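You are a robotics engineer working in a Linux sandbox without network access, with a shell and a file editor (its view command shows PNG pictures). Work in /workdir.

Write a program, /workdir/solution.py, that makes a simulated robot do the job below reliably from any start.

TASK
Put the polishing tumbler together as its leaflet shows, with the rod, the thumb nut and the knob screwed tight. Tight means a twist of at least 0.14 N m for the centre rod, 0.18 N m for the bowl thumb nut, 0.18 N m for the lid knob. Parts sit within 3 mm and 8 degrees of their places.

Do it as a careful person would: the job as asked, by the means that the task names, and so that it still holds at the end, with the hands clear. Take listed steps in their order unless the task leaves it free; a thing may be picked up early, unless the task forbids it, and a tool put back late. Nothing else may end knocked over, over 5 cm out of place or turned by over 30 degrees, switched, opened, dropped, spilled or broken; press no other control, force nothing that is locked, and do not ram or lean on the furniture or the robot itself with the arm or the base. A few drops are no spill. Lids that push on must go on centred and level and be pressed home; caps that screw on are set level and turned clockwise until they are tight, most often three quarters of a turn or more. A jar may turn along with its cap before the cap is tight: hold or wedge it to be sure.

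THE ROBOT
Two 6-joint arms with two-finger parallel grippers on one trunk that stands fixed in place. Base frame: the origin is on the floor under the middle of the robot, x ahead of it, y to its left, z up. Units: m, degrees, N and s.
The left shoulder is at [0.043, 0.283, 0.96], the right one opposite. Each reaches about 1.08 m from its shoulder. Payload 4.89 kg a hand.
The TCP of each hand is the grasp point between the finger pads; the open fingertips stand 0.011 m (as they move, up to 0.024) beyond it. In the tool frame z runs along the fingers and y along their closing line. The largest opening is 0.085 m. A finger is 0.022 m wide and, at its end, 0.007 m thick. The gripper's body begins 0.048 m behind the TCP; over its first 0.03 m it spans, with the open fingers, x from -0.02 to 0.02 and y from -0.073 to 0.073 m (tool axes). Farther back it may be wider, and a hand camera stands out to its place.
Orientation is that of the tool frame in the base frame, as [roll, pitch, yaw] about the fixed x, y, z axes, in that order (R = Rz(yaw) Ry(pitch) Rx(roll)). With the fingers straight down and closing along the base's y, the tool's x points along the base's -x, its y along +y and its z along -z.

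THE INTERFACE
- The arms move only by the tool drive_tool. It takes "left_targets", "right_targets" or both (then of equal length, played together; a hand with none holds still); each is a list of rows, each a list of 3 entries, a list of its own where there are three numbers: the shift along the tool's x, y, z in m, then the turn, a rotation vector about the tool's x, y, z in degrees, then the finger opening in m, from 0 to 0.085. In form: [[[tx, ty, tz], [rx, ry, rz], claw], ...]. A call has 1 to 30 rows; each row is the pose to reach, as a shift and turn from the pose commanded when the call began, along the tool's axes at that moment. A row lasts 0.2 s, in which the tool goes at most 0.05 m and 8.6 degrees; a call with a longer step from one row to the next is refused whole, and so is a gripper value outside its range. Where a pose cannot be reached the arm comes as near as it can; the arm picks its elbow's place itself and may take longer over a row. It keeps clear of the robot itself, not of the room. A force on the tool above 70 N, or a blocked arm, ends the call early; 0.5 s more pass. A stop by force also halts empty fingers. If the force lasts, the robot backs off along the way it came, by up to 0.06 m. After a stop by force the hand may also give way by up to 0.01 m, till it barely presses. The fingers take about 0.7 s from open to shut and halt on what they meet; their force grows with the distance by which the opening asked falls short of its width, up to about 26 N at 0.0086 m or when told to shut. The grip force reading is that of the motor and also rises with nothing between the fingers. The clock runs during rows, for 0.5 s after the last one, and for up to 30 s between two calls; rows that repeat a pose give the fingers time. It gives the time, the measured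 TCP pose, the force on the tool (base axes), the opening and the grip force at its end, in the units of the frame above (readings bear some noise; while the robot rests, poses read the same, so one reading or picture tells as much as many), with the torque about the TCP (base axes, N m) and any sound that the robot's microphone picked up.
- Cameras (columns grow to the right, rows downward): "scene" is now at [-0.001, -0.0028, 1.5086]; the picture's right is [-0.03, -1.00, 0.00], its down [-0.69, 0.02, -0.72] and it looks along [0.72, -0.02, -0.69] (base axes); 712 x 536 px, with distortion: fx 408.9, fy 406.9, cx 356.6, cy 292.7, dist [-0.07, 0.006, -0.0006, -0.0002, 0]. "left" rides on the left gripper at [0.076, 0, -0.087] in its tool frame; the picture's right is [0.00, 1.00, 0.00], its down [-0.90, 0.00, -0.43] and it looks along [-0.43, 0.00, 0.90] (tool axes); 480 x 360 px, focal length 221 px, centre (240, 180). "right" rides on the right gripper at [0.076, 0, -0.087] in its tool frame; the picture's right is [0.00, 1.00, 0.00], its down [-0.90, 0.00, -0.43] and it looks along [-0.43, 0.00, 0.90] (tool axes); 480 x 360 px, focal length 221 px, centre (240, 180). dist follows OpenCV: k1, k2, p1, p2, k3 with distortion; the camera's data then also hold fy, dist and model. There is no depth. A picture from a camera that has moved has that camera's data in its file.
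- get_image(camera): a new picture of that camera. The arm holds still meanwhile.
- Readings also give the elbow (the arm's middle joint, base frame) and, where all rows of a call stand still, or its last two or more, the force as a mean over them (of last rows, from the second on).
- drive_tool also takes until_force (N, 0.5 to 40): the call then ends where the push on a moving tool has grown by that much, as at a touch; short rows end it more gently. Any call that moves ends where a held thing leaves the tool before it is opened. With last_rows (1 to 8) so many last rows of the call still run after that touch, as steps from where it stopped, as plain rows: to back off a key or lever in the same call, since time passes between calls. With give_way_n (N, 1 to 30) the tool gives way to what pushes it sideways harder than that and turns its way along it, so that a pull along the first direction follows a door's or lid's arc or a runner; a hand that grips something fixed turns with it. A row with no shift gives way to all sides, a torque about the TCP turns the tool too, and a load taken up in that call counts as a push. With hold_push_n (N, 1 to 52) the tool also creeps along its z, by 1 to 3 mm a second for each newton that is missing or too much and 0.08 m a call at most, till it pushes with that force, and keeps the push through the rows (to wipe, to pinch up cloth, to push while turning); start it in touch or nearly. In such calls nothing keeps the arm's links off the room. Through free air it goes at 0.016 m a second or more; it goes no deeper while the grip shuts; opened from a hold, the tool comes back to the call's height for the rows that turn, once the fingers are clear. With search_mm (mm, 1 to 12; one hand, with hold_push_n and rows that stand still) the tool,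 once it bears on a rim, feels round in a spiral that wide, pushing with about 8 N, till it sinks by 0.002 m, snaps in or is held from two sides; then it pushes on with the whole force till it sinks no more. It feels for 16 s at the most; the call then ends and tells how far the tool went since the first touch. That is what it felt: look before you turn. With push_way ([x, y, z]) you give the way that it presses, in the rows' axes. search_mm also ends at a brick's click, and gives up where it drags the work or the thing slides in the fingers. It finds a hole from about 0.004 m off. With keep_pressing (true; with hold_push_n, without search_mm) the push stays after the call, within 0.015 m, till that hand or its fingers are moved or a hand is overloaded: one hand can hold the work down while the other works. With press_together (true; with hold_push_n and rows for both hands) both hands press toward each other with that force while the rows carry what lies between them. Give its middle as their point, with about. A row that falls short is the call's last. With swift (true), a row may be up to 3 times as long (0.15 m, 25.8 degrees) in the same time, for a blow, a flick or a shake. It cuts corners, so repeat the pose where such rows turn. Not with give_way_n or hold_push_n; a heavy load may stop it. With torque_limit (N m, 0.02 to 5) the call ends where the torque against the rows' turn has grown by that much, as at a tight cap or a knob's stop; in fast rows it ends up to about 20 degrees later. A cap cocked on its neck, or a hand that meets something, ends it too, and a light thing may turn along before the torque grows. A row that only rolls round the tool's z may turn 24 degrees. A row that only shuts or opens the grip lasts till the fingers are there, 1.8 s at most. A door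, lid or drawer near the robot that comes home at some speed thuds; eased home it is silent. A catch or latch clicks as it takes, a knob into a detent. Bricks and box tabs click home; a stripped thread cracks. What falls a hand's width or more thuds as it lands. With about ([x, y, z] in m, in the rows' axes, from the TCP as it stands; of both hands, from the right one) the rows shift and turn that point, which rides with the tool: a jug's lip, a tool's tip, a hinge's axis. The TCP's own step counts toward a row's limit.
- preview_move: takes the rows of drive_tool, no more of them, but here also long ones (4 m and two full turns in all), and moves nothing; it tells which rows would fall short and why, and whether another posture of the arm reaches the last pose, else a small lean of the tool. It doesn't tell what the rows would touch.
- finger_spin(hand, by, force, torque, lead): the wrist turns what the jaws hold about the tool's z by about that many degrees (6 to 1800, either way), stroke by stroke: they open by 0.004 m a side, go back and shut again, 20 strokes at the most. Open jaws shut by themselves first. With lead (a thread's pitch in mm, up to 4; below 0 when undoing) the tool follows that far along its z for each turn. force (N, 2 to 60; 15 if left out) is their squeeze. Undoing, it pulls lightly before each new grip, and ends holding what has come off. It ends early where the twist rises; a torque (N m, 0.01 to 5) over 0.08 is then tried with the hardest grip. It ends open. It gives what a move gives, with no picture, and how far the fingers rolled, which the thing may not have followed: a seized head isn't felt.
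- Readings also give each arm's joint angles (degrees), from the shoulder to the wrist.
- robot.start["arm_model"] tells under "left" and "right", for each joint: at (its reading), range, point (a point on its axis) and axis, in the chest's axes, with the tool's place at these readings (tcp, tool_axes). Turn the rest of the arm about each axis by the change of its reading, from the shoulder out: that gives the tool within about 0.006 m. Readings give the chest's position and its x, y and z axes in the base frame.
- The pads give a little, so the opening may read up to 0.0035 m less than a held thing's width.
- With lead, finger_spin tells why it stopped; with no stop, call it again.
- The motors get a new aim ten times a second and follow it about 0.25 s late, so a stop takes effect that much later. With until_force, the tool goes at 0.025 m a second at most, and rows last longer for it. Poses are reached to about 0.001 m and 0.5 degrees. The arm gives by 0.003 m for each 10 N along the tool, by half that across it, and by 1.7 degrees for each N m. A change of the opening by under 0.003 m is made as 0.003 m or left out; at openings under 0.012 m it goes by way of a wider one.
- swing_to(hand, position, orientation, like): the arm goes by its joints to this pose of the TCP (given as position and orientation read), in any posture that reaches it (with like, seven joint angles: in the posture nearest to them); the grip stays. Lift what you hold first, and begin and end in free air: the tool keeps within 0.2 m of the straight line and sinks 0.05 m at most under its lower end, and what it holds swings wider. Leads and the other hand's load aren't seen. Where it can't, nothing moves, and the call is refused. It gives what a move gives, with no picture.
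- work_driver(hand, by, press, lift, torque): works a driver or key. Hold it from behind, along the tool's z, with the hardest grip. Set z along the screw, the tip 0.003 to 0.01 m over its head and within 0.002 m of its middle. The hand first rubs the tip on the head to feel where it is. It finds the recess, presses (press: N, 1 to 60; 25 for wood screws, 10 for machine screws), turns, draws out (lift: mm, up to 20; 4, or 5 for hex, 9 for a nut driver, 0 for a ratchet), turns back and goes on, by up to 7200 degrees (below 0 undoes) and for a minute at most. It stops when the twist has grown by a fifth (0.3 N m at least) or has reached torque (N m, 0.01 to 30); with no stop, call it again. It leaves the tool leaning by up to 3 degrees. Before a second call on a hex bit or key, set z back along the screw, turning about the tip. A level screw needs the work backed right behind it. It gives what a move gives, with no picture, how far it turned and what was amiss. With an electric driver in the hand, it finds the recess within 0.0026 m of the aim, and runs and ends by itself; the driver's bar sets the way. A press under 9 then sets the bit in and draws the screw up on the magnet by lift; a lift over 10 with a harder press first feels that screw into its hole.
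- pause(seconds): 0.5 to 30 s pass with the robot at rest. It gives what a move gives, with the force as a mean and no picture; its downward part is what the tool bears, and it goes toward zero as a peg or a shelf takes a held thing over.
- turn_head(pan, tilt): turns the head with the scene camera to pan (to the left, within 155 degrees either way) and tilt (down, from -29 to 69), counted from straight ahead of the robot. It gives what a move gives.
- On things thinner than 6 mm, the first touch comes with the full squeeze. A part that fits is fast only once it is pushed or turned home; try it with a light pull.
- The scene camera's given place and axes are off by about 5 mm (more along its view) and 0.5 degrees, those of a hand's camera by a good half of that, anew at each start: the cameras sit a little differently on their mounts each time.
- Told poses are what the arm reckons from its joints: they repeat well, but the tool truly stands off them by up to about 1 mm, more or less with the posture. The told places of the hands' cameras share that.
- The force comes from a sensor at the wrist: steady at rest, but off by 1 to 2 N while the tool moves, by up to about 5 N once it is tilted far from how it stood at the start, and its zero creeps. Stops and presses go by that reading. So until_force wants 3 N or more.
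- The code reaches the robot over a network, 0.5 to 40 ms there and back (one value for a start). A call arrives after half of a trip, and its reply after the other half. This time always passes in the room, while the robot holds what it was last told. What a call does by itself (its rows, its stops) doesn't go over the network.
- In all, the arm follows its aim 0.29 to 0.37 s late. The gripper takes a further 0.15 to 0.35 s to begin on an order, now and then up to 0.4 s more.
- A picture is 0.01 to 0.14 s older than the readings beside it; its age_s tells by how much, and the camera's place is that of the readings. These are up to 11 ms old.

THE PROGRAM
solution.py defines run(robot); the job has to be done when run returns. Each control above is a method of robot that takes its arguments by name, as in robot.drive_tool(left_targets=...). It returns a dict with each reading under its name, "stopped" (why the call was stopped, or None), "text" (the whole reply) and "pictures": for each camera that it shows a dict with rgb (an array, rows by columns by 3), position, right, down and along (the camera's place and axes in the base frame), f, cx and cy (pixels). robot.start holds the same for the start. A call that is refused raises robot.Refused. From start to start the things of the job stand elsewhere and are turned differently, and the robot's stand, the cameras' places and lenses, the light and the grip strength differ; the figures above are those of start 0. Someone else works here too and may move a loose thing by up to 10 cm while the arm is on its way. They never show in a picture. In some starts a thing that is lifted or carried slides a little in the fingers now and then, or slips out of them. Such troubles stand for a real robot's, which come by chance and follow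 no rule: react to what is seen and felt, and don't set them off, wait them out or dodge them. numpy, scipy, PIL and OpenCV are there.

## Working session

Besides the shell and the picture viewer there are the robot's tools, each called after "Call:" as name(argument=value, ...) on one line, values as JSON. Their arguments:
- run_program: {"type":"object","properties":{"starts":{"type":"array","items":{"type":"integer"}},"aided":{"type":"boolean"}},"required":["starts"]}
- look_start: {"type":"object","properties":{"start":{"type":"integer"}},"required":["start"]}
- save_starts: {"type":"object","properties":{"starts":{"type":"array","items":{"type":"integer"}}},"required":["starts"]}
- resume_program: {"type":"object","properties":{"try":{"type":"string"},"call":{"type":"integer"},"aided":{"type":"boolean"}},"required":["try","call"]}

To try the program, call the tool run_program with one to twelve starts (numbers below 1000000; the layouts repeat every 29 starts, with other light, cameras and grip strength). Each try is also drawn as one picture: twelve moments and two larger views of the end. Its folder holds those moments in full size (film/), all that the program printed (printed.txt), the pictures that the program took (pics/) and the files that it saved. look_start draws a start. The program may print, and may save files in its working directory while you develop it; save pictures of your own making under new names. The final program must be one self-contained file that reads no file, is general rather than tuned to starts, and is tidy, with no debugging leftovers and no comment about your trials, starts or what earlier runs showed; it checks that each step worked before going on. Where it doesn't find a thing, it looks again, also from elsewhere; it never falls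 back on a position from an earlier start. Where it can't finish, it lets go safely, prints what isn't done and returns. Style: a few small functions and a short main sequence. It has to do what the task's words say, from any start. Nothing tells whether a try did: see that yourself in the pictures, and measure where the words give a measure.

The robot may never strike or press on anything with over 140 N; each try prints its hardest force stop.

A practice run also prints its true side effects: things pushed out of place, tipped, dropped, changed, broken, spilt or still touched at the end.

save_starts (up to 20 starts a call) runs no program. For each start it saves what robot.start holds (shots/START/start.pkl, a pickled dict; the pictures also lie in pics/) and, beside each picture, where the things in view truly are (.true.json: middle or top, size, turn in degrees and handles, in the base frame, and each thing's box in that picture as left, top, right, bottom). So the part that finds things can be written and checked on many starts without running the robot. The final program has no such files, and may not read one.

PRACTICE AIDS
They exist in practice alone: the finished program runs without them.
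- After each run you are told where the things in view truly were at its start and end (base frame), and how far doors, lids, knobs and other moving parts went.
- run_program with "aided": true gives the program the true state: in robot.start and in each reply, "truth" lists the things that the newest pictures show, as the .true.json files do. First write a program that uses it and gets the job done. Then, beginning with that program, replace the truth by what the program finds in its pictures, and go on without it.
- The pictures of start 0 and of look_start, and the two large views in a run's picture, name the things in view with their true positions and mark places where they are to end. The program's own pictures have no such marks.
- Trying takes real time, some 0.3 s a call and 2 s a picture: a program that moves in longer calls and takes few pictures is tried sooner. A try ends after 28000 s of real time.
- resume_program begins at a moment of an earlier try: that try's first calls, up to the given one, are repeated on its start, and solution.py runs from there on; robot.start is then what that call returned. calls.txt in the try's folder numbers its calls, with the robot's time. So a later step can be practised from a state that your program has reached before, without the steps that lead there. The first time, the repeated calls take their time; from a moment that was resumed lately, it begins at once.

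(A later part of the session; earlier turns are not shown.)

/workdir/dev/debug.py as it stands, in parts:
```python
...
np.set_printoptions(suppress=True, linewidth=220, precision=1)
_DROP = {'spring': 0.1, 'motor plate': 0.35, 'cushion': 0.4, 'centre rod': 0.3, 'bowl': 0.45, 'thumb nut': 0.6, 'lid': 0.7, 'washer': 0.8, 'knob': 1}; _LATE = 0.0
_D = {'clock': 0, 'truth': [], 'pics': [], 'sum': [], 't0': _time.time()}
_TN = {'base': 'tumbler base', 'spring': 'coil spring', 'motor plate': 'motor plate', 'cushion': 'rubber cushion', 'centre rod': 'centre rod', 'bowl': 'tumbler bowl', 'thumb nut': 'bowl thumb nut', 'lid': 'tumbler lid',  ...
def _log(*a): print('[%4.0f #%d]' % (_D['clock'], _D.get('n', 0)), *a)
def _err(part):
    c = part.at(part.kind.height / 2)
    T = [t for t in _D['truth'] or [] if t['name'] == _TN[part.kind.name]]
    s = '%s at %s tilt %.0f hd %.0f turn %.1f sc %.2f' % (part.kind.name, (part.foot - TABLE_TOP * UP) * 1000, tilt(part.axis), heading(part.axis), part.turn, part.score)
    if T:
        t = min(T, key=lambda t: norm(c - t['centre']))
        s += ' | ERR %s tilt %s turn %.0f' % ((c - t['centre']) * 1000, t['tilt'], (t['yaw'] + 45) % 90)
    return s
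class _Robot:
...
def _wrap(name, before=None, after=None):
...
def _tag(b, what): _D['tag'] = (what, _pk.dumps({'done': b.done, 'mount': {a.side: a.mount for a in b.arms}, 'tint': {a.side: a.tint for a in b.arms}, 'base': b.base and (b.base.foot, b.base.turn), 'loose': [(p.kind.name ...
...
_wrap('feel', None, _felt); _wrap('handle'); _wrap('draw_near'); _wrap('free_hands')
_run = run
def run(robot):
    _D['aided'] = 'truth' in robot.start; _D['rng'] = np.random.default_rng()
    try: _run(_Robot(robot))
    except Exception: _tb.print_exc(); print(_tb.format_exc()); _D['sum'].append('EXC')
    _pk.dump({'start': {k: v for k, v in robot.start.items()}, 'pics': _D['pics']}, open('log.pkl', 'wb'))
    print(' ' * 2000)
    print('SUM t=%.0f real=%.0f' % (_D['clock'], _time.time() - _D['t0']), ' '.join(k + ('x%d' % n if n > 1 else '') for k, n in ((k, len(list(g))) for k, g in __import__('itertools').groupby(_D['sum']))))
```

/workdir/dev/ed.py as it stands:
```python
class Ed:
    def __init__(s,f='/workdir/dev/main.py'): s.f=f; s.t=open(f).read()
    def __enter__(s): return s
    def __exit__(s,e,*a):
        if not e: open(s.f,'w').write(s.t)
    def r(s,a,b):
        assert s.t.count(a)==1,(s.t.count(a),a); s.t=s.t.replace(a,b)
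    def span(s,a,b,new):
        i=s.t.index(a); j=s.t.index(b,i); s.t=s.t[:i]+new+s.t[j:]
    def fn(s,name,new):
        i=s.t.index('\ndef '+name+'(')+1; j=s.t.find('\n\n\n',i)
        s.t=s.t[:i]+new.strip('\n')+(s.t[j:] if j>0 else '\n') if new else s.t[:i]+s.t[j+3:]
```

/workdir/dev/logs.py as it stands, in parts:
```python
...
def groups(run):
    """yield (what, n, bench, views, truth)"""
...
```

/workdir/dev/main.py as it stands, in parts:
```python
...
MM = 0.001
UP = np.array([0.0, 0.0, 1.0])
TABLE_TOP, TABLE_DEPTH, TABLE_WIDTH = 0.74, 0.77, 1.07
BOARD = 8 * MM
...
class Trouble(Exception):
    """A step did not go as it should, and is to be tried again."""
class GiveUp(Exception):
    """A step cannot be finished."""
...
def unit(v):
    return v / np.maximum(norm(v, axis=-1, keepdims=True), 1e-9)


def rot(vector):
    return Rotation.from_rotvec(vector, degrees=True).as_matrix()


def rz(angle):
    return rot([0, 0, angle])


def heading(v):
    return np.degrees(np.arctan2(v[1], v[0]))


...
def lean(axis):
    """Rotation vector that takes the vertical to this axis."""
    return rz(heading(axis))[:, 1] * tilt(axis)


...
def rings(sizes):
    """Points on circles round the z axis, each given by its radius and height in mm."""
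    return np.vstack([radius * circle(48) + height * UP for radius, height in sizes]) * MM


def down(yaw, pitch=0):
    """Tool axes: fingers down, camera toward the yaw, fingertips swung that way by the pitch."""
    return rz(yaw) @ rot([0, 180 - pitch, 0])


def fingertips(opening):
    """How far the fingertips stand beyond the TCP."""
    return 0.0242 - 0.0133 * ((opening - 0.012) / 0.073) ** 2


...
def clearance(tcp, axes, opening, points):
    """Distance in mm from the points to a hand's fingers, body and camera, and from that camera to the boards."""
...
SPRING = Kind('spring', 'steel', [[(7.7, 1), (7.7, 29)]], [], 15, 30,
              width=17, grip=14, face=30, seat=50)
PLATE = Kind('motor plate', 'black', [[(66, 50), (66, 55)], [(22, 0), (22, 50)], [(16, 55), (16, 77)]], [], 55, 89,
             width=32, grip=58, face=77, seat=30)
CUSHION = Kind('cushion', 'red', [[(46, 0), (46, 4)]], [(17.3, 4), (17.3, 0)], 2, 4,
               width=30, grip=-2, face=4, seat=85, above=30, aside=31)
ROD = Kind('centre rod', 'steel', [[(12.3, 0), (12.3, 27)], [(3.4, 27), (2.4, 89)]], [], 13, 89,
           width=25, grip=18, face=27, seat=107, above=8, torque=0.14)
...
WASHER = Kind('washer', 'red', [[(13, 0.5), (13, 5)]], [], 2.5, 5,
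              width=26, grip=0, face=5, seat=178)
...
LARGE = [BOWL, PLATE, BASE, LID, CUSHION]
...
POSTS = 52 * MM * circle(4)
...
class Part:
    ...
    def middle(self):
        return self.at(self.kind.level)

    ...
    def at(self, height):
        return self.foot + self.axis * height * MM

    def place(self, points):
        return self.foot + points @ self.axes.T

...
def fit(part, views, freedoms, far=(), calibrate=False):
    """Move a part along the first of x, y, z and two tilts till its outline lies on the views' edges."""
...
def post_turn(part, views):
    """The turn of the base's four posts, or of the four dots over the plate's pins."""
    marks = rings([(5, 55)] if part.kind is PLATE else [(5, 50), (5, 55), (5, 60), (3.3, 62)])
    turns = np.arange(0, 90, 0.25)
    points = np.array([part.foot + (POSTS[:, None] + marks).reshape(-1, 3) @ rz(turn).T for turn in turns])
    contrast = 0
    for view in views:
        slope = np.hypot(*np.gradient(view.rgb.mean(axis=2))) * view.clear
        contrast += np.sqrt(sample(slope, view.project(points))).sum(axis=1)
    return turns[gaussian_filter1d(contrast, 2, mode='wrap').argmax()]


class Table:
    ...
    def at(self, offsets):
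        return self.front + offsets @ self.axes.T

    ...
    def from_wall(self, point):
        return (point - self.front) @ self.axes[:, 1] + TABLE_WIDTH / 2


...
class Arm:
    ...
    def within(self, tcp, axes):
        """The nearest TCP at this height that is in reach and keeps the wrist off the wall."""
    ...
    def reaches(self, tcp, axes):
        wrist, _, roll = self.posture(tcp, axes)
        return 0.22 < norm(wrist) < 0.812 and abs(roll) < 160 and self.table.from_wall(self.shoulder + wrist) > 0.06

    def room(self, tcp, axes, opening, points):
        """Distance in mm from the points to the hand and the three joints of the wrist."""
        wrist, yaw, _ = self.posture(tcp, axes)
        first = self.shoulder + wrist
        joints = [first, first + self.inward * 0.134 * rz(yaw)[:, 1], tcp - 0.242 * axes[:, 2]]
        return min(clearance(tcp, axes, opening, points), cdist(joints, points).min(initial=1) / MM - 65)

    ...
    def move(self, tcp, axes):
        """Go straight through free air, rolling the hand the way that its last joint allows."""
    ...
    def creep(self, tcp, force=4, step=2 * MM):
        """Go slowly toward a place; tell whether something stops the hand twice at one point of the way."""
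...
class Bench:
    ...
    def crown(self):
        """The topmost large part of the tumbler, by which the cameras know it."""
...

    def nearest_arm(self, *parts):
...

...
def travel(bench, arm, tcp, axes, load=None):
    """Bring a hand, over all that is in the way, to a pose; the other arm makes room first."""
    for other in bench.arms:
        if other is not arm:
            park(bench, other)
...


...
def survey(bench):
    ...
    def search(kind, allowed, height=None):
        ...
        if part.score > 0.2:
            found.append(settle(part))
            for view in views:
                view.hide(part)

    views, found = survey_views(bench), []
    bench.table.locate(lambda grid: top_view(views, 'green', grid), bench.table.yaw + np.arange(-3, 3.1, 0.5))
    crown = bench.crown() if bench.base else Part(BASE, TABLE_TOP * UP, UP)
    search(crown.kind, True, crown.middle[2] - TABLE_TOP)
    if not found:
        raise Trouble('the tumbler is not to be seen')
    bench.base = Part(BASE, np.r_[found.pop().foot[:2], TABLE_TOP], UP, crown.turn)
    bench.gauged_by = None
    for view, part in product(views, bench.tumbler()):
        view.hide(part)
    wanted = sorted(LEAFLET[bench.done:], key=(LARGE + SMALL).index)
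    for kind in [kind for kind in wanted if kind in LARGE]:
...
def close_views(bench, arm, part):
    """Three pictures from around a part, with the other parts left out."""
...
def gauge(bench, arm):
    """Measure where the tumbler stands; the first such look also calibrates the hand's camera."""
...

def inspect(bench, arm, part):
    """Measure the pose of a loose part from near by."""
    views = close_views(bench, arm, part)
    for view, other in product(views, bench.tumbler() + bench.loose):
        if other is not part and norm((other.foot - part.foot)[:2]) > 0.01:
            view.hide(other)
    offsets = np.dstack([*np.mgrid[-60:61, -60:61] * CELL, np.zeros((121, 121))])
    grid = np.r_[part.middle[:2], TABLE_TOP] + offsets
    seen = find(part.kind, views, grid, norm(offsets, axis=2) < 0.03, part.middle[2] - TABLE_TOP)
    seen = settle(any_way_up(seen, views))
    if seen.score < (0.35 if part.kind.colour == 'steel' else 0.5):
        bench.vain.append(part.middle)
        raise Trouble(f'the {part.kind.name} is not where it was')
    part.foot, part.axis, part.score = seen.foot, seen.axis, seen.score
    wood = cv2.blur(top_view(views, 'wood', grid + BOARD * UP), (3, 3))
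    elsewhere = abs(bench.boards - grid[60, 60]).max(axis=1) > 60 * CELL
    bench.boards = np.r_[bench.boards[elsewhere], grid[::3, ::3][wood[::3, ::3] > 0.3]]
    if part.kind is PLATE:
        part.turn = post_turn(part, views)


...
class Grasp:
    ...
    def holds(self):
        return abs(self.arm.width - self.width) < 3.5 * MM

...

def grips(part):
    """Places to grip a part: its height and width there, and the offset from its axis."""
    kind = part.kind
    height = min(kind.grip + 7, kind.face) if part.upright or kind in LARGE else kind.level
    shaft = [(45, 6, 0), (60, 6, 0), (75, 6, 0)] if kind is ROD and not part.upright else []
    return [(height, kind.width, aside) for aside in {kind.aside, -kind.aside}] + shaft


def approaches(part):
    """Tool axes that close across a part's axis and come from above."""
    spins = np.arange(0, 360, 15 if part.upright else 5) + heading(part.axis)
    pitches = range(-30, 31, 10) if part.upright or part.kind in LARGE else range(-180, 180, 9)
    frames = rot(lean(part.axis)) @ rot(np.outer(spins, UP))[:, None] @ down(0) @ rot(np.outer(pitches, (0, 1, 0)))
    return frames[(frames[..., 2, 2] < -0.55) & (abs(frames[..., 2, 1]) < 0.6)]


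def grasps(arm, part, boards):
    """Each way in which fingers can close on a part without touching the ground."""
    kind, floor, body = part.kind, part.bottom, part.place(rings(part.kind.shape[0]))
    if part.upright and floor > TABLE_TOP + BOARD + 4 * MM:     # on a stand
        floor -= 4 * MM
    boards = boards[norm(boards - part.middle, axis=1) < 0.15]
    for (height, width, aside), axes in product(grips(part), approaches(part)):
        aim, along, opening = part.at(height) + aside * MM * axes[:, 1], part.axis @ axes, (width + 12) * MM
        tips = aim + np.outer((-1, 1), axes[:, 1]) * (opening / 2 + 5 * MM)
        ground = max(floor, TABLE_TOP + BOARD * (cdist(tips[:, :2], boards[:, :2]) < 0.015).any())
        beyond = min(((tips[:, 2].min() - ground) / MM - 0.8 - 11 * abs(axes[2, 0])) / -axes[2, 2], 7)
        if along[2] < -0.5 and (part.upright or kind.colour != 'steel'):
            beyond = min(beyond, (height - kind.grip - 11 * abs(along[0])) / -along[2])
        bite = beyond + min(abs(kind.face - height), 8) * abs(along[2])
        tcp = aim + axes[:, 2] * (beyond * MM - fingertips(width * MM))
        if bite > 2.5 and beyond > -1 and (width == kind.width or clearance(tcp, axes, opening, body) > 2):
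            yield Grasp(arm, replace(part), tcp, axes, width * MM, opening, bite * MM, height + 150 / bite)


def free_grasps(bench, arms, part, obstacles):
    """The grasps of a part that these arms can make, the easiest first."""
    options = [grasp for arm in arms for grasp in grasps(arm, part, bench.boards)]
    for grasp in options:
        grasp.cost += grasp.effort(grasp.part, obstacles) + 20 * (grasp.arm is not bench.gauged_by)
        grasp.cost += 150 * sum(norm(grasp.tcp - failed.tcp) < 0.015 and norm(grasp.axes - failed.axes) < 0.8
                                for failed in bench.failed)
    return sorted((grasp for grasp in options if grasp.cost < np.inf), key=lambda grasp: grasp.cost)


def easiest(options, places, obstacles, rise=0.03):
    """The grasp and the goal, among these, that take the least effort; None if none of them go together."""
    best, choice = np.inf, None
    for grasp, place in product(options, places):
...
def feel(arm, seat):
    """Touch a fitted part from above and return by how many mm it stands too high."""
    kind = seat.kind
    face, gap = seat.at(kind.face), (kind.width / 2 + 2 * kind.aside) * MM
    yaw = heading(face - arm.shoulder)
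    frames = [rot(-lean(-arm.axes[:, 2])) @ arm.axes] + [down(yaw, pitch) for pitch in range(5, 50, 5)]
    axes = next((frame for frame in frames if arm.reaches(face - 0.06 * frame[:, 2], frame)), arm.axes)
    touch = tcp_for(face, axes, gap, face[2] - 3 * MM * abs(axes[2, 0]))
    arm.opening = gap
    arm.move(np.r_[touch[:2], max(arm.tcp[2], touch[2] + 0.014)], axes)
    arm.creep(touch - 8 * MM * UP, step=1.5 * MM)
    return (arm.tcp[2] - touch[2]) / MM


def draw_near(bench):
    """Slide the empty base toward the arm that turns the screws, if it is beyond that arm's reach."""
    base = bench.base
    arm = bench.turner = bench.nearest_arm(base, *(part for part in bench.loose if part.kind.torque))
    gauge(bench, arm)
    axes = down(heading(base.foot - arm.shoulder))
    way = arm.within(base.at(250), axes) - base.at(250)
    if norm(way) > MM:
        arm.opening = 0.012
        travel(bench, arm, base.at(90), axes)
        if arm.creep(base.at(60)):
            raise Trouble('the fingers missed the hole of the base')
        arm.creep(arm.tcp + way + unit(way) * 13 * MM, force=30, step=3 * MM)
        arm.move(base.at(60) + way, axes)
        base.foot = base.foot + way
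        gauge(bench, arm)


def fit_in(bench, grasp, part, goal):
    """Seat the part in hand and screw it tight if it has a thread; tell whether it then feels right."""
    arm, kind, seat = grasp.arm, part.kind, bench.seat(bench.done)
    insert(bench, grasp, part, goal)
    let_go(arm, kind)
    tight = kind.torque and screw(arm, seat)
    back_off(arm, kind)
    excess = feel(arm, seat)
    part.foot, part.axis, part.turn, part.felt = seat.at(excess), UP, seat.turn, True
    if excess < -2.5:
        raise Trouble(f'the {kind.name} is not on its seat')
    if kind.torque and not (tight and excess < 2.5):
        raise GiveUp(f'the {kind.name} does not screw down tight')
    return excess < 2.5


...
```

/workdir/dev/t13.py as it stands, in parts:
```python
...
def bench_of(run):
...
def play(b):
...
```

View /workdir/pics/m.png

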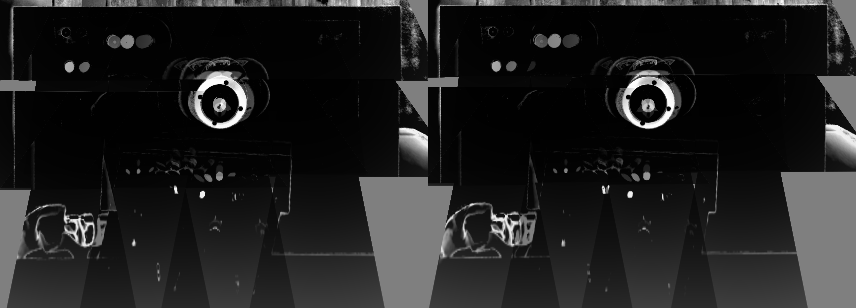

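```bash
cd /workdir/dev && cp main.py main_020.py && cat > e.py <<'E'
from ed import Ed
with Ed() as e:
    e.r("""    points = np.array([part.foot + (POSTS[:, None] + marks).reshape(-1, 3) @ rz(turn).T for turn in turns])""",
        """    points = np.array([replace(part, turn=turn).place(np.vstack(POSTS[:, None] + marks)) for turn in turns])""")
    e.r("""        return abs(self.arm.width - self.width) < 3.5 * MM""",
        """        return max(self.width - 6 * MM, 2 * MM) < self.arm.width < self.width + 3.5 * MM""")
    e.r("""    search(crown.kind, True, crown.middle[2] - TABLE_TOP)""",
        """    near = norm((bench.table.grid - crown.foot)[..., :2], axis=2) < 0.12
    search(crown.kind, near | (bench.done == 0), crown.middle[2] - TABLE_TOP)""")
    e.span("def grips(part):", "def free_grasps(", '''def approaches(part):
    """Tool axes that close across a part's axis and come from above."""
    spins = np.arange(0, 360, 15 if part.upright else 5) + heading(part.axis)
    pitches = range(-30, 31, 10) if part.upright or part.kind in LARGE else range(-180, 180, 9)
    frames = rot(lean(part.axis)) @ rot(np.outer(spins, UP))[:, None] @ down(0) @ rot(np.outer(pitches, (0, 1, 0)))
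    return frames[(frames[..., 2, 2] < -0.55) & (abs(frames[..., 2, 1]) < 0.6)]


def grips(part):
    """Ways to grip a part: the tool's axes, the height and width of the part there, and the shift along x and y."""
    kind = part.kind
    height = min(kind.grip + 7, kind.face) if part.upright or kind in LARGE else kind.level
    for axes, aside in product(approaches(part), {kind.aside, -kind.aside}):
        yield axes, height, kind.width, (0, aside)
        if kind in (CUSHION, WASHER) and abs(axes[2, 0]) > 0.1:      # with the fingers' lower corners
            yield axes, height, kind.width, (8 * np.sign(axes[2, 0]), aside)
        if kind is ROD and not part.upright:                         # by the shaft
            yield from ((axes, place, 6, (0, 0)) for place in (45, 60, 75))
    if kind is SPRING and abs(part.axis[2]) < 0.3:                   # by the ends
        for side, pitch in product((-90, 90), range(-40, 41, 10)):
            yield down(heading(part.axis) + side, pitch), height, kind.height, (0, 0)


def grasps(arm, part, boards):
    """Each way in which fingers can close on a part without touching the ground."""
    kind, floor, body = part.kind, part.bottom, part.place(rings(part.kind.shape[0]))
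    if part.upright and floor > TABLE_TOP + BOARD + 4 * MM:     # on a stand
        floor -= 4 * MM
    boards = boards[norm(boards - part.middle, axis=1) < 0.15]
    for axes, height, width, shift in grips(part):
        aim, along, opening = part.at(height) + shift[1] * MM * axes[:, 1], part.axis @ axes, (width + 12) * MM
        tips, edge = aim + np.outer((-1, 1), axes[:, 1]) * (opening / 2 + 5 * MM), 11 - abs(shift[0])
        ground = max(floor, TABLE_TOP + BOARD * (cdist(tips[:, :2], boards[:, :2]) < 0.015).any())
        beyond = min(((tips[:, 2].min() - ground) / MM - 0.8 - edge * abs(axes[2, 0])) / -axes[2, 2], 7)
        if along[2] < -0.5 and (part.upright or kind.colour != 'steel'):
            beyond = min(beyond, (height - kind.grip - edge * abs(along[0])) / -along[2])
        bite = beyond + min(abs(kind.face - height), 8) * abs(along[2])
        tcp = aim + axes @ (shift[0] * MM, 0, beyond * MM - fingertips(width * MM))
        if bite > 2.5 and beyond > -1 and (width >= kind.width or clearance(tcp, axes, opening, body) > 2):
            cost = height + 150 / bite + 4 * abs(shift[0])
            yield Grasp(arm, replace(part), tcp, axes, width * MM, opening, bite * MM, cost)


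''')
    e.r("""            yield down(heading(part.axis) + side, pitch), height, kind.height, (0, 0)""",
        """            yield down(heading(part.axis) + side, pitch), height, kind.height, (shift, 0)""")
    e.r("for side, pitch in product((-90, 90), range(-40, 41, 10)):","for side, pitch, shift in product((-90, 90), range(-40, 41, 10), (-6, 0, 6)):")
    e.r('''    def room(self, tcp, axes, opening, points):
        """Distance in mm from the points to the hand and''','''    def leaning(self, point, *preferred):
        """The first of these tool axes, or else the steepest ones, with which the fingers get at a point."""
        frames = [*preferred, *(down(heading(point - self.shoulder), pitch) for pitch in range(0, 50, 5))]
        return next((frame for frame in frames if self.reaches(point - 0.06 * frame[:, 2], frame)), frames[-1])

    def room(self, tcp, axes, opening, points):
        """Distance in mm from the points to the hand and''')
    e.span("    yaw = heading(face - arm.shoulder)\n","    touch = tcp_for","    axes = arm.leaning(face, rot(-lean(-arm.axes[:, 2])) @ arm.axes)\n")
    e.fn('draw_near','''
def draw_near(bench):
    """Slide the empty base toward the arm that turns the screws, if it is beyond that arm's reach."""
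    base = bench.base
    arm = bench.turner = bench.nearest_arm(base, *(part for part in bench.loose if part.kind.torque))
    gauge(bench, arm)
    way = arm.within(base.at(250), down(heading(base.foot - arm.shoulder))) - base.at(250)
    if norm(way) > MM:
        arm.opening, axes = 0.012, arm.leaning(base.at(50))
        hooked = base.at(50) - 10 * MM * axes[:, 2]
        travel(bench, arm, hooked + 0.03 * UP, axes)
        if arm.creep(hooked):
            raise Trouble('the fingers missed the hole of the base')
        arm.creep(hooked + way + unit(way) * 13 * MM, force=30, step=3 * MM)
        arm.move(hooked + way, axes)
        base.foot = base.foot + way
        gauge(bench, arm)
''')
    e.r('''def inspect(bench, arm, part):''','''def lies_true(bench, arm, plate):
    """Look whether the motor plate lies centred, with its pins over the springs."""
    views = close_views(bench, arm, plate)
    seen = fit(plate, views, 2)
    shift, twist = seen.foot - plate.foot, (post_turn(seen, views) - plate.turn + 45) % 90 - 45
    plate.foot, plate.turn = seen.foot, plate.turn + twist
    return norm(shift) < 4 * MM and abs(twist) < 6


def inspect(bench, arm, part):''')
    e.r("    if excess < -2.5:\n","    if excess < -min(0.65 * kind.height, 5):\n")
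    e.r("    return excess < 2.5\n","    return excess < 2.5 and (kind is not PLATE or lies_true(bench, arm, part))\n")
E
python e.py && cat t17.py && cat > t22.py <<'E'
from t13 import *
from t13 import play
for run,nn in (('020_start39',165),('020_start33',707),('020_start29',672),('020_start41',521),('020_start42',195)):
    b0=bench_of(run)
    for what,name,n,load,T in groups(run):
        if name and n>=nn:
            b,V=load(); part=b.loose[int(what.split()[1])]
            b.table,b.scenery,b.spots,b.boards=b0.table,b0.scenery,b0.spots,b0.boards
            for a in b.arms: a.table=b.table
            b.gauged_by=b.turner=b.arms[1]
            main.close_views=lambda *a: V
            inspect(b,V[0].arm,part); print(run,part.turn,b.table.from_wall(part.foot),play(b),flush=True); break
E
OMP_NUM_THREADS=1 timeout 550 python t22.py
```

```text
from t13 import *
for run in sys.argv[1:]:
    b=bench_of(run); b.done=3; S=[p for p in b.loose if p.kind is SPRING]
    for s in S[1:]: b.loose.remove(s)
    pl=[p for p in b.loose if p.kind is PLATE][0]
    S[0].foot=pl.foot+b.table.axes@(0,-0.045,0); S[0].axis=UP
    print(run,play(b)); b.done=4; print(play(b),flush=True)
020_start39 0 0.5806186920765904  ring90:r0>22b7[ 782 -291  756] ring90:r36>54b6 12s
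020_start33 0 0.19354547790678545  sher0:r20>20b2 1s
020_start29 0 0.2146759921374985  sher60:r51>9b3 2s
020_start41 0 0.21288728329690104  sher0:r0>0b3 1s
020_start42 42.5 0.8722837652523436  late48:r28>20b10 1s
```

```bash
cd /workdir/dev && cat > e.py <<'E'
from ed import Ed
with Ed('/workdir/dev/debug.py') as e:
    e.span("_DROP = {","_D = {'clock'","_DROP = {}; _LATE = 0.0; _STOP = 4\n")
    e.r("_run = run\n","""def _stop(b):
    if b.done >= _STOP: raise GiveUp('debug stop')
_wrap('do_step', _stop); _wrap('lies_true', lambda b, a, p: _tag(b, 'true'), lambda r, b, a, p: _log('  lies true', r, _err(p)))
_run = run
""")
    e.r("' ' * 2000","' ' * 2500")
E
python e.py; cd .. && cat dev/main.py dev/debug.py > solution.py
```

```text
(no output)
```

Call:
resume_program(try="020_start32", call=31, aided=true)

```text
start 32: the program ran to its end; ended at 63 s after 0 calls; force stops 0; side effects: none; picture: runs/021_start32/film.png
truly, at the start (base frame, m): tumbler base middle [0.87, -0.015, 0.771], turned -94.0 degrees; coil spring middle [0.742, 0.143, 0.763], turned -84.0 degrees; coil spring middle [0.734, 0.107, 0.763], turned 57.0 degrees; coil spring middle [0.91, 0.13, 0.763], turned 146.0 degrees; coil spring middle [0.788, 0.124, 0.763], turned -173.0 degrees; motor plate middle [0.913, 0.286, 0.792], turned -84.0 degrees; rubber cushion middle [0.744, 0.269, 0.762], turned -84.0 degrees; tumbler bowl middle [0.925, -0.23, 0.783], turned -90.0 degrees; tumbler lid middle [0.745, -0.23, 0.76], turned -90.0 degrees; lid washer middle [0.705, -0.375, 0.758], turned -90.0 degrees; centre rod middle [1.033, -0.4, 0.752], turned -72.0 degrees; bowl thumb nut middle [0.801, -0.423, 0.751], turned 36.0 degrees; lid knob middle [0.764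, -0.359, 0.757], turned -137.0 degrees; bowl board middle [0.835, -0.28, 0.754], turned -90.0 degrees; spring board middle [0.833, 0.238, 0.752], turned -84.0 degrees
truly, at the end (base frame, m): tumbler base middle [0.929, -0.042, 0.771], turned -93.0 degrees; coil spring middle [0.742, 0.143, 0.763], turned -84.0 degrees; coil spring middle [0.734, 0.107, 0.763], turned 57.0 degrees; coil spring middle [0.91, 0.13, 0.763], turned 146.0 degrees; coil spring middle [0.788, 0.124, 0.763], turned -173.0 degrees; motor plate middle [0.913, 0.286, 0.792], turned -84.0 degrees; rubber cushion middle [0.744, 0.269, 0.762], turned -84.0 degrees; tumbler bowl middle [0.925, -0.23, 0.783], turned -90.0 degrees; tumbler lid middle [0.745, -0.23, 0.76], turned -90.0 degrees; lid washer middle [0.705, -0.375, 0.758], turned -90.0 degrees; centre rod middle [1.033, -0.4, 0.752], turned -72.0 degrees; bowl thumb nut middle [0.801, -0.423, 0.751], turned 36.0 degrees; lid knob middle [0.764, -0.359, 0.757], turned -137.0 degrees
                                                                                                                                                                                                                                                                                                                                                                                                                                                                                                                                                                                                                                                                                                                                                                                                                                                                                                                                                                                                                                                                                                                                                                                                                                                                                                                                                                                                                   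                                                                                                                                                                                                                                                                                                                                                                                                                                                                                                                                                                                                                                                                                                                                                                                                                                                                                                                                                                                                                                                                                                                                                            
SUM t=0 real=47 EXC
```

```bash
cd /workdir && head -20 runs/021_start32/printed.txt | cut -c1-200; python -c "
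import pickle;L=pickle.load(open('runs/021_start32/log.pkl','rb'));print(L['start'].keys(), L['start']['pictures'].keys())
L=pickle.load(open('runs/020_start32/log.pkl','rb'));print(L['start']['arm_model']['left']['point'][0],L['start']['arm_model']['right']['point'][0])"
```

```text
Traceback (most recent call last):
  File "solution.py", line 1224, in run
    try: _run(_Robot(robot))
         ~~~~^^^^^^^^^^^^^^^
  File "solution.py", line 1133, in run
    bench = Bench(robot)
  File "solution.py", line 558, in __init__
    self.table = Table(robot.start['pictures']['scene'])
                       ~~~~~~~~~~~~~~~~~~~~~~~^^^^^^^^^
KeyError: 'scene'
Traceback (most recent call last):
  File "solution.py", line 1224, in run
    try: _run(_Robot(robot))
         ~~~~^^^^^^^^^^^^^^^
  File "solution.py", line 1133, in run
    bench = Bench(robot)
  File "solution.py", line 558, in __init__
    self.table = Table(robot.start['pictures']['scene'])
                       ~~~~~~~~~~~~~~~~~~~~~~~^^^^^^^^^
KeyError: 'scene'
dict_keys(['stopped', 'text', 'clock', 'left_position', 'left_orientation', 'left_contact_force', 'left_ft_torque', 'left_width', 'left_grasp_force', 'left_joint angles', 'left_elbow', 'right_position', 'right_orientation', 'right_contact_force', 'right_ft_torque', 'right_width', 'right_grasp_force', 'right_joint angles', 'right_elbow', "right joints allow a turn about the tool's z of", 'chest position', 'chest axes', 'head pan, tilt', 'truth', 'pictures', 'arm_model']) dict_keys([])
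[0.06, 0.42, 0.0] [0.06, -0.42, 0.0]
```

```bash
cd /workdir/dev && cat > e.py <<'E'
from ed import Ed
with Ed('/workdir/dev/debug.py') as e:
    e.r("    try: _run(_Robot(robot))","    if 'scene' not in robot.start['pictures']: robot.start['pictures']['scene'] = robot.get_image(camera='scene')['pictures']['scene']\n    try: _run(_Robot(robot))")
E
python e.py; cd .. && cat dev/main.py dev/debug.py > solution.py
```

```text
(no output)
```

Call:
resume_program(try="020_start32", call=31, aided=true)

```text
start 32: the program ran to its end; ended at 380 s after 149 calls; force stops 0; side effects: none; picture: runs/022_start32/film.png
truly, at the start (base frame, m): tumbler base middle [0.87, -0.015, 0.771], turned -94.0 degrees; coil spring middle [0.742, 0.143, 0.763], turned -84.0 degrees; coil spring middle [0.734, 0.107, 0.763], turned 57.0 degrees; coil spring middle [0.91, 0.13, 0.763], turned 146.0 degrees; coil spring middle [0.788, 0.124, 0.763], turned -173.0 degrees; motor plate middle [0.913, 0.286, 0.792], turned -84.0 degrees; rubber cushion middle [0.744, 0.269, 0.762], turned -84.0 degrees; tumbler bowl middle [0.925, -0.23, 0.783], turned -90.0 degrees; tumbler lid middle [0.745, -0.23, 0.76], turned -90.0 degrees; lid washer middle [0.705, -0.375, 0.758], turned -90.0 degrees; centre rod middle [1.033, -0.4, 0.752], turned -72.0 degrees; bowl thumb nut middle [0.801, -0.423, 0.751], turned 36.0 degrees; lid knob middle [0.764, -0.359, 0.757], turned -137.0 degrees; bowl board middle [0.835, -0.28, 0.754], turned -90.0 degrees; spring board middle [0.833, 0.238, 0.752], turned -84.0 degrees
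truly, at the end (base frame, m): tumbler base middle [0.868, -0.059, 0.771], turned -93.0 degrees; coil spring middle [0.903, -0.097, 0.805], turned -71.0 degrees; coil spring middle [0.829, -0.094, 0.805], turned -51.0 degrees; coil spring middle [0.907, -0.024, 0.805], turned 125.0 degrees; coil spring middle [0.833, -0.021, 0.805], turned -115.0 degrees; motor plate middle [0.913, 0.286, 0.792], turned -84.0 degrees; rubber cushion middle [0.744, 0.269, 0.762], turned -84.0 degrees; tumbler bowl middle [0.925, -0.23, 0.783], turned -90.0 degrees; tumbler lid middle [0.745, -0.23, 0.76], turned -90.0 degrees; lid washer middle [0.705, -0.375, 0.758], turned -90.0 degrees; centre rod middle [1.033, -0.4, 0.752], turned -72.0 degrees; bowl thumb nut middle [0.801, -0.423, 0.751], turned 36.0 degrees; lid knob middle [0.764, -0.359, 0.757], turned -137.0 degrees
                                                                                                                                                                                                                                                                                                                                                                                                                                                                                                                                                                                                                                                                                                                                                                                                                                                                                                                                                                                                                                                                                                                                                                                                                                                                                                                                                                                                                                                                                                                                                                                    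                                                                                                                                                                                                                                                                                                                                                                                                                                                                                                                                                                                                                                                                                                                                                                                                                                                                                                                                                                                   
SUM t=380 real=312 s-0 s0x3
```

Call:
resume_program(try="020_start39", call=50, aided=true)

```text
start 39: the program ran to its end; ended at 445 s after 155 calls; force stops 0; side effects: none; picture: runs/023_start39/film.png
truly, at the start (base frame, m): tumbler base middle [0.777, -0.017, 0.771], turned -87.0 degrees; coil spring middle [0.798, 0.107, 0.763], turned 97.0 degrees; coil spring middle [0.775, 0.174, 0.763], turned 149.0 degrees; coil spring middle [0.757, 0.078, 0.748], turned -4.0 degrees; coil spring middle [0.86, 0.145, 0.763], turned -90.0 degrees; motor plate middle [0.865, 0.27, 0.792], turned -90.0 degrees; rubber cushion middle [0.695, 0.27, 0.762], turned -90.0 degrees; tumbler bowl middle [0.875, -0.23, 0.783], turned -90.0 degrees; tumbler lid middle [0.659, -0.232, 0.76], turned 35.0 degrees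; lid washer middle [0.655, -0.375, 0.758], turned -90.0 degrees; centre rod middle [0.928, -0.373, 0.76], turned -83.0 degrees; bowl thumb nut middle [0.839, -0.363, 0.755], turned 30.0 degrees; lid knob middle [0.748, -0.411, 0.757], turned 121.0 degrees; spring board middle [0.78, 0.23, 0.752], turned -90.0 degrees; bowl board middle [0.785, -0.28, 0.754], turned -90.0 degrees
truly, at the end (base frame, m): tumbler base middle [0.777, -0.017, 0.771], turned -87.0 degrees; coil spring middle [0.816, -0.051, 0.805], turned 85.0 degrees; coil spring middle [0.812, 0.023, 0.805], turned 161.0 degrees; coil spring middle [0.737, 0.018, 0.805], turned -48.0 degrees; coil spring middle [0.742, -0.056, 0.805], turned 75.0 degrees; motor plate middle [0.865, 0.27, 0.792], turned -90.0 degrees; rubber cushion middle [0.695, 0.27, 0.762], turned -90.0 degrees; tumbler bowl middle [0.875, -0.23, 0.783], turned -90.0 degrees; tumbler lid middle [0.659, -0.232, 0.76], turned 34.0 degrees; lid washer middle [0.655, -0.375, 0.758], turned -90.0 degrees; centre rod middle [0.926, -0.373, 0.761], turned -172.0 degrees; bowl thumb nut middle [0.839, -0.363, 0.755], turned 30.0 degrees; lid knob middle [0.748, -0.411, 0.757], turned 121.0 degrees
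                                                                                                                                                                                                                                                                                                                                                                                                                                                                                                                                                                                                                                                                                                                                                                                                                                                                                                                                                                                                                                                                                                                                                                                                                                                                                                                                                                                                                                                                                                                                                                                                                                                                                                                                                                                                                                                                                                                                                                                                                                                                                                                                                                                                                                                                                                                                                                                                                                                                                                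                                                                     
SUM t=445 real=416 s1x2 s0 s1
```

```bash
cd /workdir && sed -i 's/_STOP = 4/_STOP = 99/' dev/debug.py && cat dev/main.py dev/debug.py > solution.py; grep -v survey runs/022_start32/printed.txt | head -6 | cut -c1-200; grep -B1 -A7 "width 30" runs/023_start39/printed.txt | cut -c1-200
```

```text
[ 121 #23] gauge right base at [929.1 -41.7   0. ] tilt 0 hd 0 turn 42.5 sc 0.00 | ERR [0.1 0.3 0. ] tilt 0 turn 42 mount [-2.8  1.5  0.5 -0.7  0.2  1.4]
[ 134 #27]       r drive_tool ['until_force'] [849.4 -64.4  65.8] F [15.6, 4.4, 7.5] w 12.1 
[ 151 #36] gauge right base at [867.8 -59.1   0. ] tilt 0 hd 0 turn 42.5 sc 0.00 | ERR [-0.2 -0.1  0. ] tilt 0 turn 42 mount [-2.8  1.5  0.5 -0.7  0.2  1.4]
[ 171 #43] gauge left base at [868.  -59.3   0. ] tilt 0 hd 0 turn 42.2 sc 0.00 | ERR [ 0.  -0.3  0. ] tilt 0 turn 42 mount [-1.   0.7  0.6 -1.  -0.3 -0.1]
[ 185 #49] inspect left spring at [910.7 129.8   7. ] tilt 0 hd 0 turn 0.0 sc 0.65 | ERR [ 0.7 -0.2 -1. ] tilt 0 turn 11
[ 185 #49]   pick tool tilt 10 roll 5 width 17 open 29 bite 13.0 cost 42
[ 273 #79] inspect right spring at [872.4 -41.3   8.5] tilt 90 hd 92 turn 0.0 sc 0.57 | ERR [-0.1  0.6  0.5] tilt 90 turn 48
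[ 273 #79]   pick tool tilt 0 roll 15 width 30 open 42 bite 7.0 cost 55
[ 288 #83]   gripped w 30.0 [872.  -26.3  25.2]
[ 294 #87]   in hand spring at [ 782.4 -306.1   36.5] tilt 90 hd -171 turn 7.1 sc 0.57 | ERR [ 0.6 -0.5 -0.5] tilt 90 turn 55 tool tilt 7 yaw -261 w 30.0
[ 298 #88]       r drive_tool ['until_force'] [ 767.9 -310.7   33.4] F [0.3, 0.7, 0.5] w 30.0 stopped in row 14 (right hand): touch
[ 299 #89]       r drive_tool ['until_force'] [ 767.9 -310.7   33.4] F [0.3, 0.8, 0.9] w 30.0 stopped in row 3 (right hand): touch
[ 299 #89]   lowered [0.1 0.4 0.3]
[ 321 #99] gauge left base at [776.9 -16.9   0. ] tilt 0 hd 0 turn -41.5 sc 0.00 | ERR [-0.1  0.1  0. ] tilt 0 turn 48 mount [-0.5 -1.2 -6.1 -1.1  0.7  0.2]
[ 334 #105] inspect left spring at [759.4  91.2   8.5] tilt 90 hd -99 turn 0.0 sc 0.60 | ERR [ 0.2 -1.6  0.5] tilt 90 turn 41
```

Call:
run_program(starts=[58,59,60,61,62,63,64,65,69,71,72,73], aided=true)

```text
start 58: the program ran to its end; ended at 1763 s after 572 calls; force stops 0; side effects: none; picture: runs/024_start58/film.png
truly, at the start (base frame, m): tumbler base middle [0.884, -0.028, 0.771], turned -82.0 degrees; coil spring middle [0.827, 0.085, 0.748], turned 179.0 degrees; coil spring middle [0.879, 0.079, 0.748], turned -179.0 degrees; coil spring middle [0.892, 0.165, 0.763], turned -135.0 degrees; coil spring middle [0.875, 0.24, 0.763], turned -76.0 degrees; motor plate middle [0.965, 0.27, 0.792], turned -90.0 degrees; rubber cushion middle [0.795, 0.27, 0.762], turned -90.0 degrees; tumbler bowl middle [0.933, -0.274, 0.783], turned -88.0 degrees; tumbler lid middle [0.737, -0.247, 0.76], turned 103.0 degrees; lid washer middle [0.749, -0.381, 0.758], turned -87.0 degrees; centre rod middle [1.064, -0.361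, 0.752], turned -125.0 degrees; bowl thumb nut middle [0.941, -0.404, 0.755], turned 174.0 degrees; lid knob middle [0.83, -0.415, 0.757], turned -17.0 degrees
truly, at the end (base frame, m): tumbler base middle [0.853, -0.036, 0.771], turned -79.0 degrees; coil spring middle [0.81, -0.007, 0.805], turned 145.0 degrees; motor plate middle [0.853, -0.036, 0.814], turned -77.0 degrees; tumbler bowl middle [0.853, -0.037, 0.864], turned -76.0 degrees; tumbler lid middle [0.853, -0.037, 0.905], turned 116.0 degrees; lid knob middle [0.853, -0.036, 0.932], turned -119.0 degrees
                                                                                                                                                                                                                                                                                                                                                                                                                                                                                                                                                                                                                                                                                                                                                                                                                                                                                                                                                                                                                                                                                                                                                                                                                                                                                                                                                                                                                                                                                                                                                                                                                                                                                                                                                                                                                                                                                        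                                                                                                                                                                                                                                                                                                                                                                                                                                                                                                                                                                                      
SUM t=1763 real=2769 s-0 s1x2 T3:fingers missed s-0 p1 c1 T6:no hand gets at T6:not where was r-1 b-1 n-1 l0 w-0 k-1

start 59: the program ran to its end; ended at 1272 s after 531 calls; force stops 0; side effects: none; picture: runs/024_start59/film.png
truly, at the start (base frame, m): tumbler base middle [0.857, -0.082, 0.771], turned -100.0 degrees; coil spring middle [0.786, 0.043, 0.755], turned 176.0 degrees; coil spring middle [0.85, 0.131, 0.763], turned 171.0 degrees; coil spring middle [0.802, 0.089, 0.763], turned -37.0 degrees; coil spring middle [0.862, 0.042, 0.755], turned 178.0 degrees; motor plate middle [0.915, 0.22, 0.792], turned -90.0 degrees; rubber cushion middle [0.745, 0.22, 0.762], turned -90.0 degrees; tumbler bowl middle [0.93, -0.289, 0.783], turned -91.0 degrees; tumbler lid middle [0.75, -0.287, 0.76], turned -91.0 degrees; lid washer middle [0.709, -0.431, 0.758], turned -91.0 degrees; centre rod middle [0.999, -0.416, 0.76], turned 72.0 degrees; bowl thumb nut middle [0.89, -0.467, 0.755], turned -99.0 degrees; lid knob middle [0.788, -0.45, 0.757], turned -95.0 degrees; spring board middle [0.83, 0.18, 0.752], turned -90.0 degrees; bowl board middle [0.84, -0.338, 0.754], turned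 -91.0 degrees
truly, at the end (base frame, m): tumbler base middle [0.936, -0.066, 0.771], turned -98.0 degrees; coil spring middle [0.894, -0.097, 0.805], turned 116.0 degrees; coil spring middle [0.905, -0.024, 0.805], turned -121.0 degrees; motor plate middle [0.936, -0.066, 0.814], turned -100.0 degrees; rubber cushion middle [0.938, -0.067, 0.827], turned -100.0 degrees; tumbler bowl middle [0.93, -0.289, 0.783], turned -91.0 degrees; tumbler lid middle [0.75, -0.287, 0.76], turned -91.0 degrees; lid washer middle [0.709, -0.431, 0.758], turned -91.0 degrees; centre rod middle [0.776, -0.09, 0.784], turned 107.0 degrees; bowl thumb nut middle [0.89, -0.467, 0.755], turned -99.0 degrees; lid knob middle [0.788, -0.45, 0.757], turned -95.0 degrees
                                                                                                                                                                                                                                                                                                                                                                                                                                                                                                                                                                                                                                                                                                                                                                                                                                                                                                                                                                                                                                                                                                                                                                                                                                                                                                                                                                                                                                                                                                                                                                                                                                                                                                    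                                                                                                                                                                                                                                                                                                                                                                                                                                                                                                                                                                                                                                                                                                                                                                                                                                
SUM t=1272 real=1568 s-1 T1:did not go home s-1 s-0 s-1 p0 c-0

start 60: the program ran to its end; ended at 1464 s after 475 calls; force stops 0; side effects: none; picture: runs/024_start60/film.png
truly, at the start (base frame, m): tumbler base middle [0.551, -0.53, 0.771], turned -126.0 degrees; coil spring middle [0.55, -0.337, 0.748], turned -51.0 degrees; coil spring middle [0.662, -0.409, 0.763], turned -122.0 degrees; coil spring middle [0.607, -0.355, 0.763], turned -126.0 degrees; coil spring middle [0.744, -0.465, 0.763], turned -139.0 degrees; motor plate middle [0.842, -0.387, 0.792], turned -139.0 degrees; rubber cushion middle [0.73, -0.259, 0.762], turned -139.0 degrees; tumbler bowl middle [0.492, -0.746, 0.783], turned -135.0 degrees; tumbler lid middle [0.364, -0.619, 0.76], turned -135.0 degrees; lid washer middle [0.234, -0.693, 0.758], turned -135.0 degrees; centre rod middle [0.456, -0.86, 0.76], turned -139.0 degrees; bowl thumb nut middle [0.308, -0.822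, 0.755], turned -85.0 degrees; lid knob middle [0.287, -0.72, 0.757], turned 131.0 degrees; bowl board middle [0.393, -0.718, 0.754], turned -135.0 degrees
truly, at the end (base frame, m): tumbler base middle [0.551, -0.53, 0.771], turned -126.0 degrees; coil spring middle [0.559, -0.581, 0.805], turned -85.0 degrees; coil spring middle [0.602, -0.521, 0.805], turned 168.0 degrees; coil spring middle [0.542, -0.478, 0.805], turned -113.0 degrees; coil spring middle [0.499, -0.538, 0.805], turned 111.0 degrees; motor plate middle [0.551, -0.53, 0.814], turned -124.0 degrees; rubber cushion middle [0.552, -0.531, 0.827], turned -173.0 degrees; tumbler bowl middle [0.552, -0.529, 0.864], turned -105.0 degrees; tumbler lid middle [0.552, -0.529, 0.905], turned -96.0 degrees; lid washer middle [0.551, -0.53, 0.92], turned -111.0 degrees; lid knob middle [0.551, -0.53, 0.932], turned 47.0 degrees; bowl board middle [0.393, -0.718, 0.754], turned -135.0 degrees
                                                                                                                                                                                                                                                                                                                                                                                                                                                                                                                                                                                                                                                                                                                                                                                                                                                                                                                                                                                                                                                                                                                                                                                                                                                                                                                                                                                                                                                                                    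                                                                                                                                                                                                                                                                                                                                                                                                                                                                                                                                                                                                                                                                                                                                                                                                                                                                                                                                                                                                                                         
SUM t=1464 real=2693 s0x4 p0 c0 r-1 b0 T8:did not go home n0 l0 w0 k0

start 61: the program ran to its end; ended at 1211 s after 526 calls; force stops 0; side effects: none; picture: runs/024_start61/film.png
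truly, at the start (base frame, m): tumbler base middle [0.87, -0.015, 0.771], turned -94.0 degrees; coil spring middle [0.742, 0.143, 0.763], turned -84.0 degrees; coil spring middle [0.734, 0.107, 0.763], turned 57.0 degrees; coil spring middle [0.91, 0.13, 0.763], turned 146.0 degrees; coil spring middle [0.788, 0.124, 0.763], turned -173.0 degrees; motor plate middle [0.913, 0.286, 0.792], turned -84.0 degrees; rubber cushion middle [0.744, 0.269, 0.762], turned -84.0 degrees; tumbler bowl middle [0.925, -0.23, 0.783], turned -90.0 degrees; tumbler lid middle [0.745, -0.23, 0.76], turned -90.0 degrees; lid washer middle [0.705, -0.375, 0.758], turned -90.0 degrees; centre rod middle [1.033, -0.4, 0.752], turned -72.0 degrees; bowl thumb nut middle [0.801, -0.423, 0.751], turned 36.0 degrees; lid knob middle [0.764, -0.359, 0.757], turned -137.0 degrees; bowl board middle [0.835, -0.28, 0.754], turned -90.0 degrees; spring board middle [0.833, 0.238, 0.752], turned -84.0 degrees
truly, at the end (base frame, m): tumbler base middle [0.848, -0.022, 0.771], turned -95.0 degrees; coil spring middle [0.809, -0.056, 0.805], turned 152.0 degrees; coil spring middle [0.888, 0.012, 0.805], turned 107.0 degrees; coil spring middle [0.815, 0.018, 0.805], turned -118.0 degrees; motor plate middle [0.913, 0.286, 0.792], turned -84.0 degrees; rubber cushion middle [0.744, 0.269, 0.762], turned -84.0 degrees; tumbler bowl middle [0.925, -0.23, 0.783], turned -90.0 degrees; tumbler lid middle [0.745, -0.23, 0.76], turned -90.0 degrees; lid washer middle [0.705, -0.375, 0.758], turned -90.0 degrees; centre rod middle [1.033, -0.4, 0.752], turned -72.0 degrees; bowl thumb nut middle [0.801, -0.423, 0.751], turned 36.0 degrees; lid knob middle [0.764, -0.359, 0.757], turned -137.0 degrees
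                                                                                                                                                                                                                                                                                                                                                                                                                                                                                                                                                                                                                                                                                                                                                                                                                                                                                                                                                                                                                                                                                                                                                                                                                                                                                                                                                                                                                                                                                                                                                                                                                                                                                                                                                                                                                                                                                                                                                                                                                                                                                                                                                                                                                                                                                                                                                                                                                                                         
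SUM t=1211 real=1319 s-1x3 T3:held thing left  T3:not seen T3:not where wasx6 T3:not seen T3:not where wasx3 T3:not seen T3:not where was

start 62: the program ran to its end; ended at 208 s after 106 calls; force stops 0; side effects: none; picture: runs/024_start62/film.png
truly, at the start (base frame, m): tumbler base middle [0.595, -0.492, 0.771], turned -146.0 degrees; coil spring middle [0.625, -0.295, 0.763], turned -86.0 degrees; coil spring middle [0.655, -0.361, 0.763], turned 164.0 degrees; coil spring middle [0.681, -0.335, 0.763], turned 70.0 degrees; coil spring middle [0.798, -0.443, 0.763], turned -133.0 degrees; motor plate middle [0.887, -0.355, 0.792], turned -133.0 degrees; rubber cushion middle [0.763, -0.239, 0.762], turned -133.0 degrees; tumbler bowl middle [0.514, -0.706, 0.783], turned -133.0 degrees; tumbler lid middle [0.382, -0.584, 0.76], turned -133.0 degrees; lid washer middle [0.254, -0.663, 0.758], turned -133.0 degrees; centre rod middle [0.565, -0.884, 0.753], turned 147.0 degrees; bowl thumb nut middle [0.405, -0.802, 0.755], turned 133.0 degrees; lid knob middle [0.324, -0.767, 0.757], turned -55.0 degrees; bowl board middle [0.414, -0.681, 0.754], turned -133.0 degrees
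truly, at the end (base frame, m): tumbler base middle [0.595, -0.492, 0.771], turned -146.0 degrees; coil spring middle [0.625, -0.295, 0.763], turned -86.0 degrees; coil spring middle [0.655, -0.361, 0.763], turned 164.0 degrees; coil spring middle [0.681, -0.335, 0.763], turned 70.0 degrees; coil spring middle [0.798, -0.443, 0.763], turned -133.0 degrees; motor plate middle [0.887, -0.355, 0.792], turned -133.0 degrees; rubber cushion middle [0.763, -0.239, 0.762], turned -133.0 degrees; tumbler bowl middle [0.514, -0.706, 0.783], turned -133.0 degrees; tumbler lid middle [0.382, -0.584, 0.76], turned -133.0 degrees; lid washer middle [0.254, -0.663, 0.758], turned -133.0 degrees; centre rod middle [0.565, -0.884, 0.753], turned 147.0 degrees; bowl thumb nut middle [0.405, -0.802, 0.755], turned 133.0 degrees; lid knob middle [0.324, -0.767, 0.757], turned -55.0 degrees; bowl board middle [0.414, -0.681, 0.754], turned -133.0 degrees
                                                                                                                                                                                                                                                                                                                                                                                                                                                                                                                                                                                                                                                                                                                                                                                                                                                                                                                                                                                                                                                                                                                                                                                                                                                                                                                                                                                                                                                                                                        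                                                                                                                                                                                                                                                                                                                                                                                                                                                                                                                                                                                                                                                                                                                                                                                                                                                                                    
SUM t=208 real=249 T0:tumbler not wher T0:arm was blocked T0:arm was blocked  T0:arm was blockedx5 T0:arm was blocked  T0:arm was blocked T0:arm was blocked  T0:arm was blockedx2 T0:arm was blocked

start 63: the program ran to its end; ended at 1866 s after 622 calls; force stops 0; side effects: none; picture: runs/024_start63/film.png
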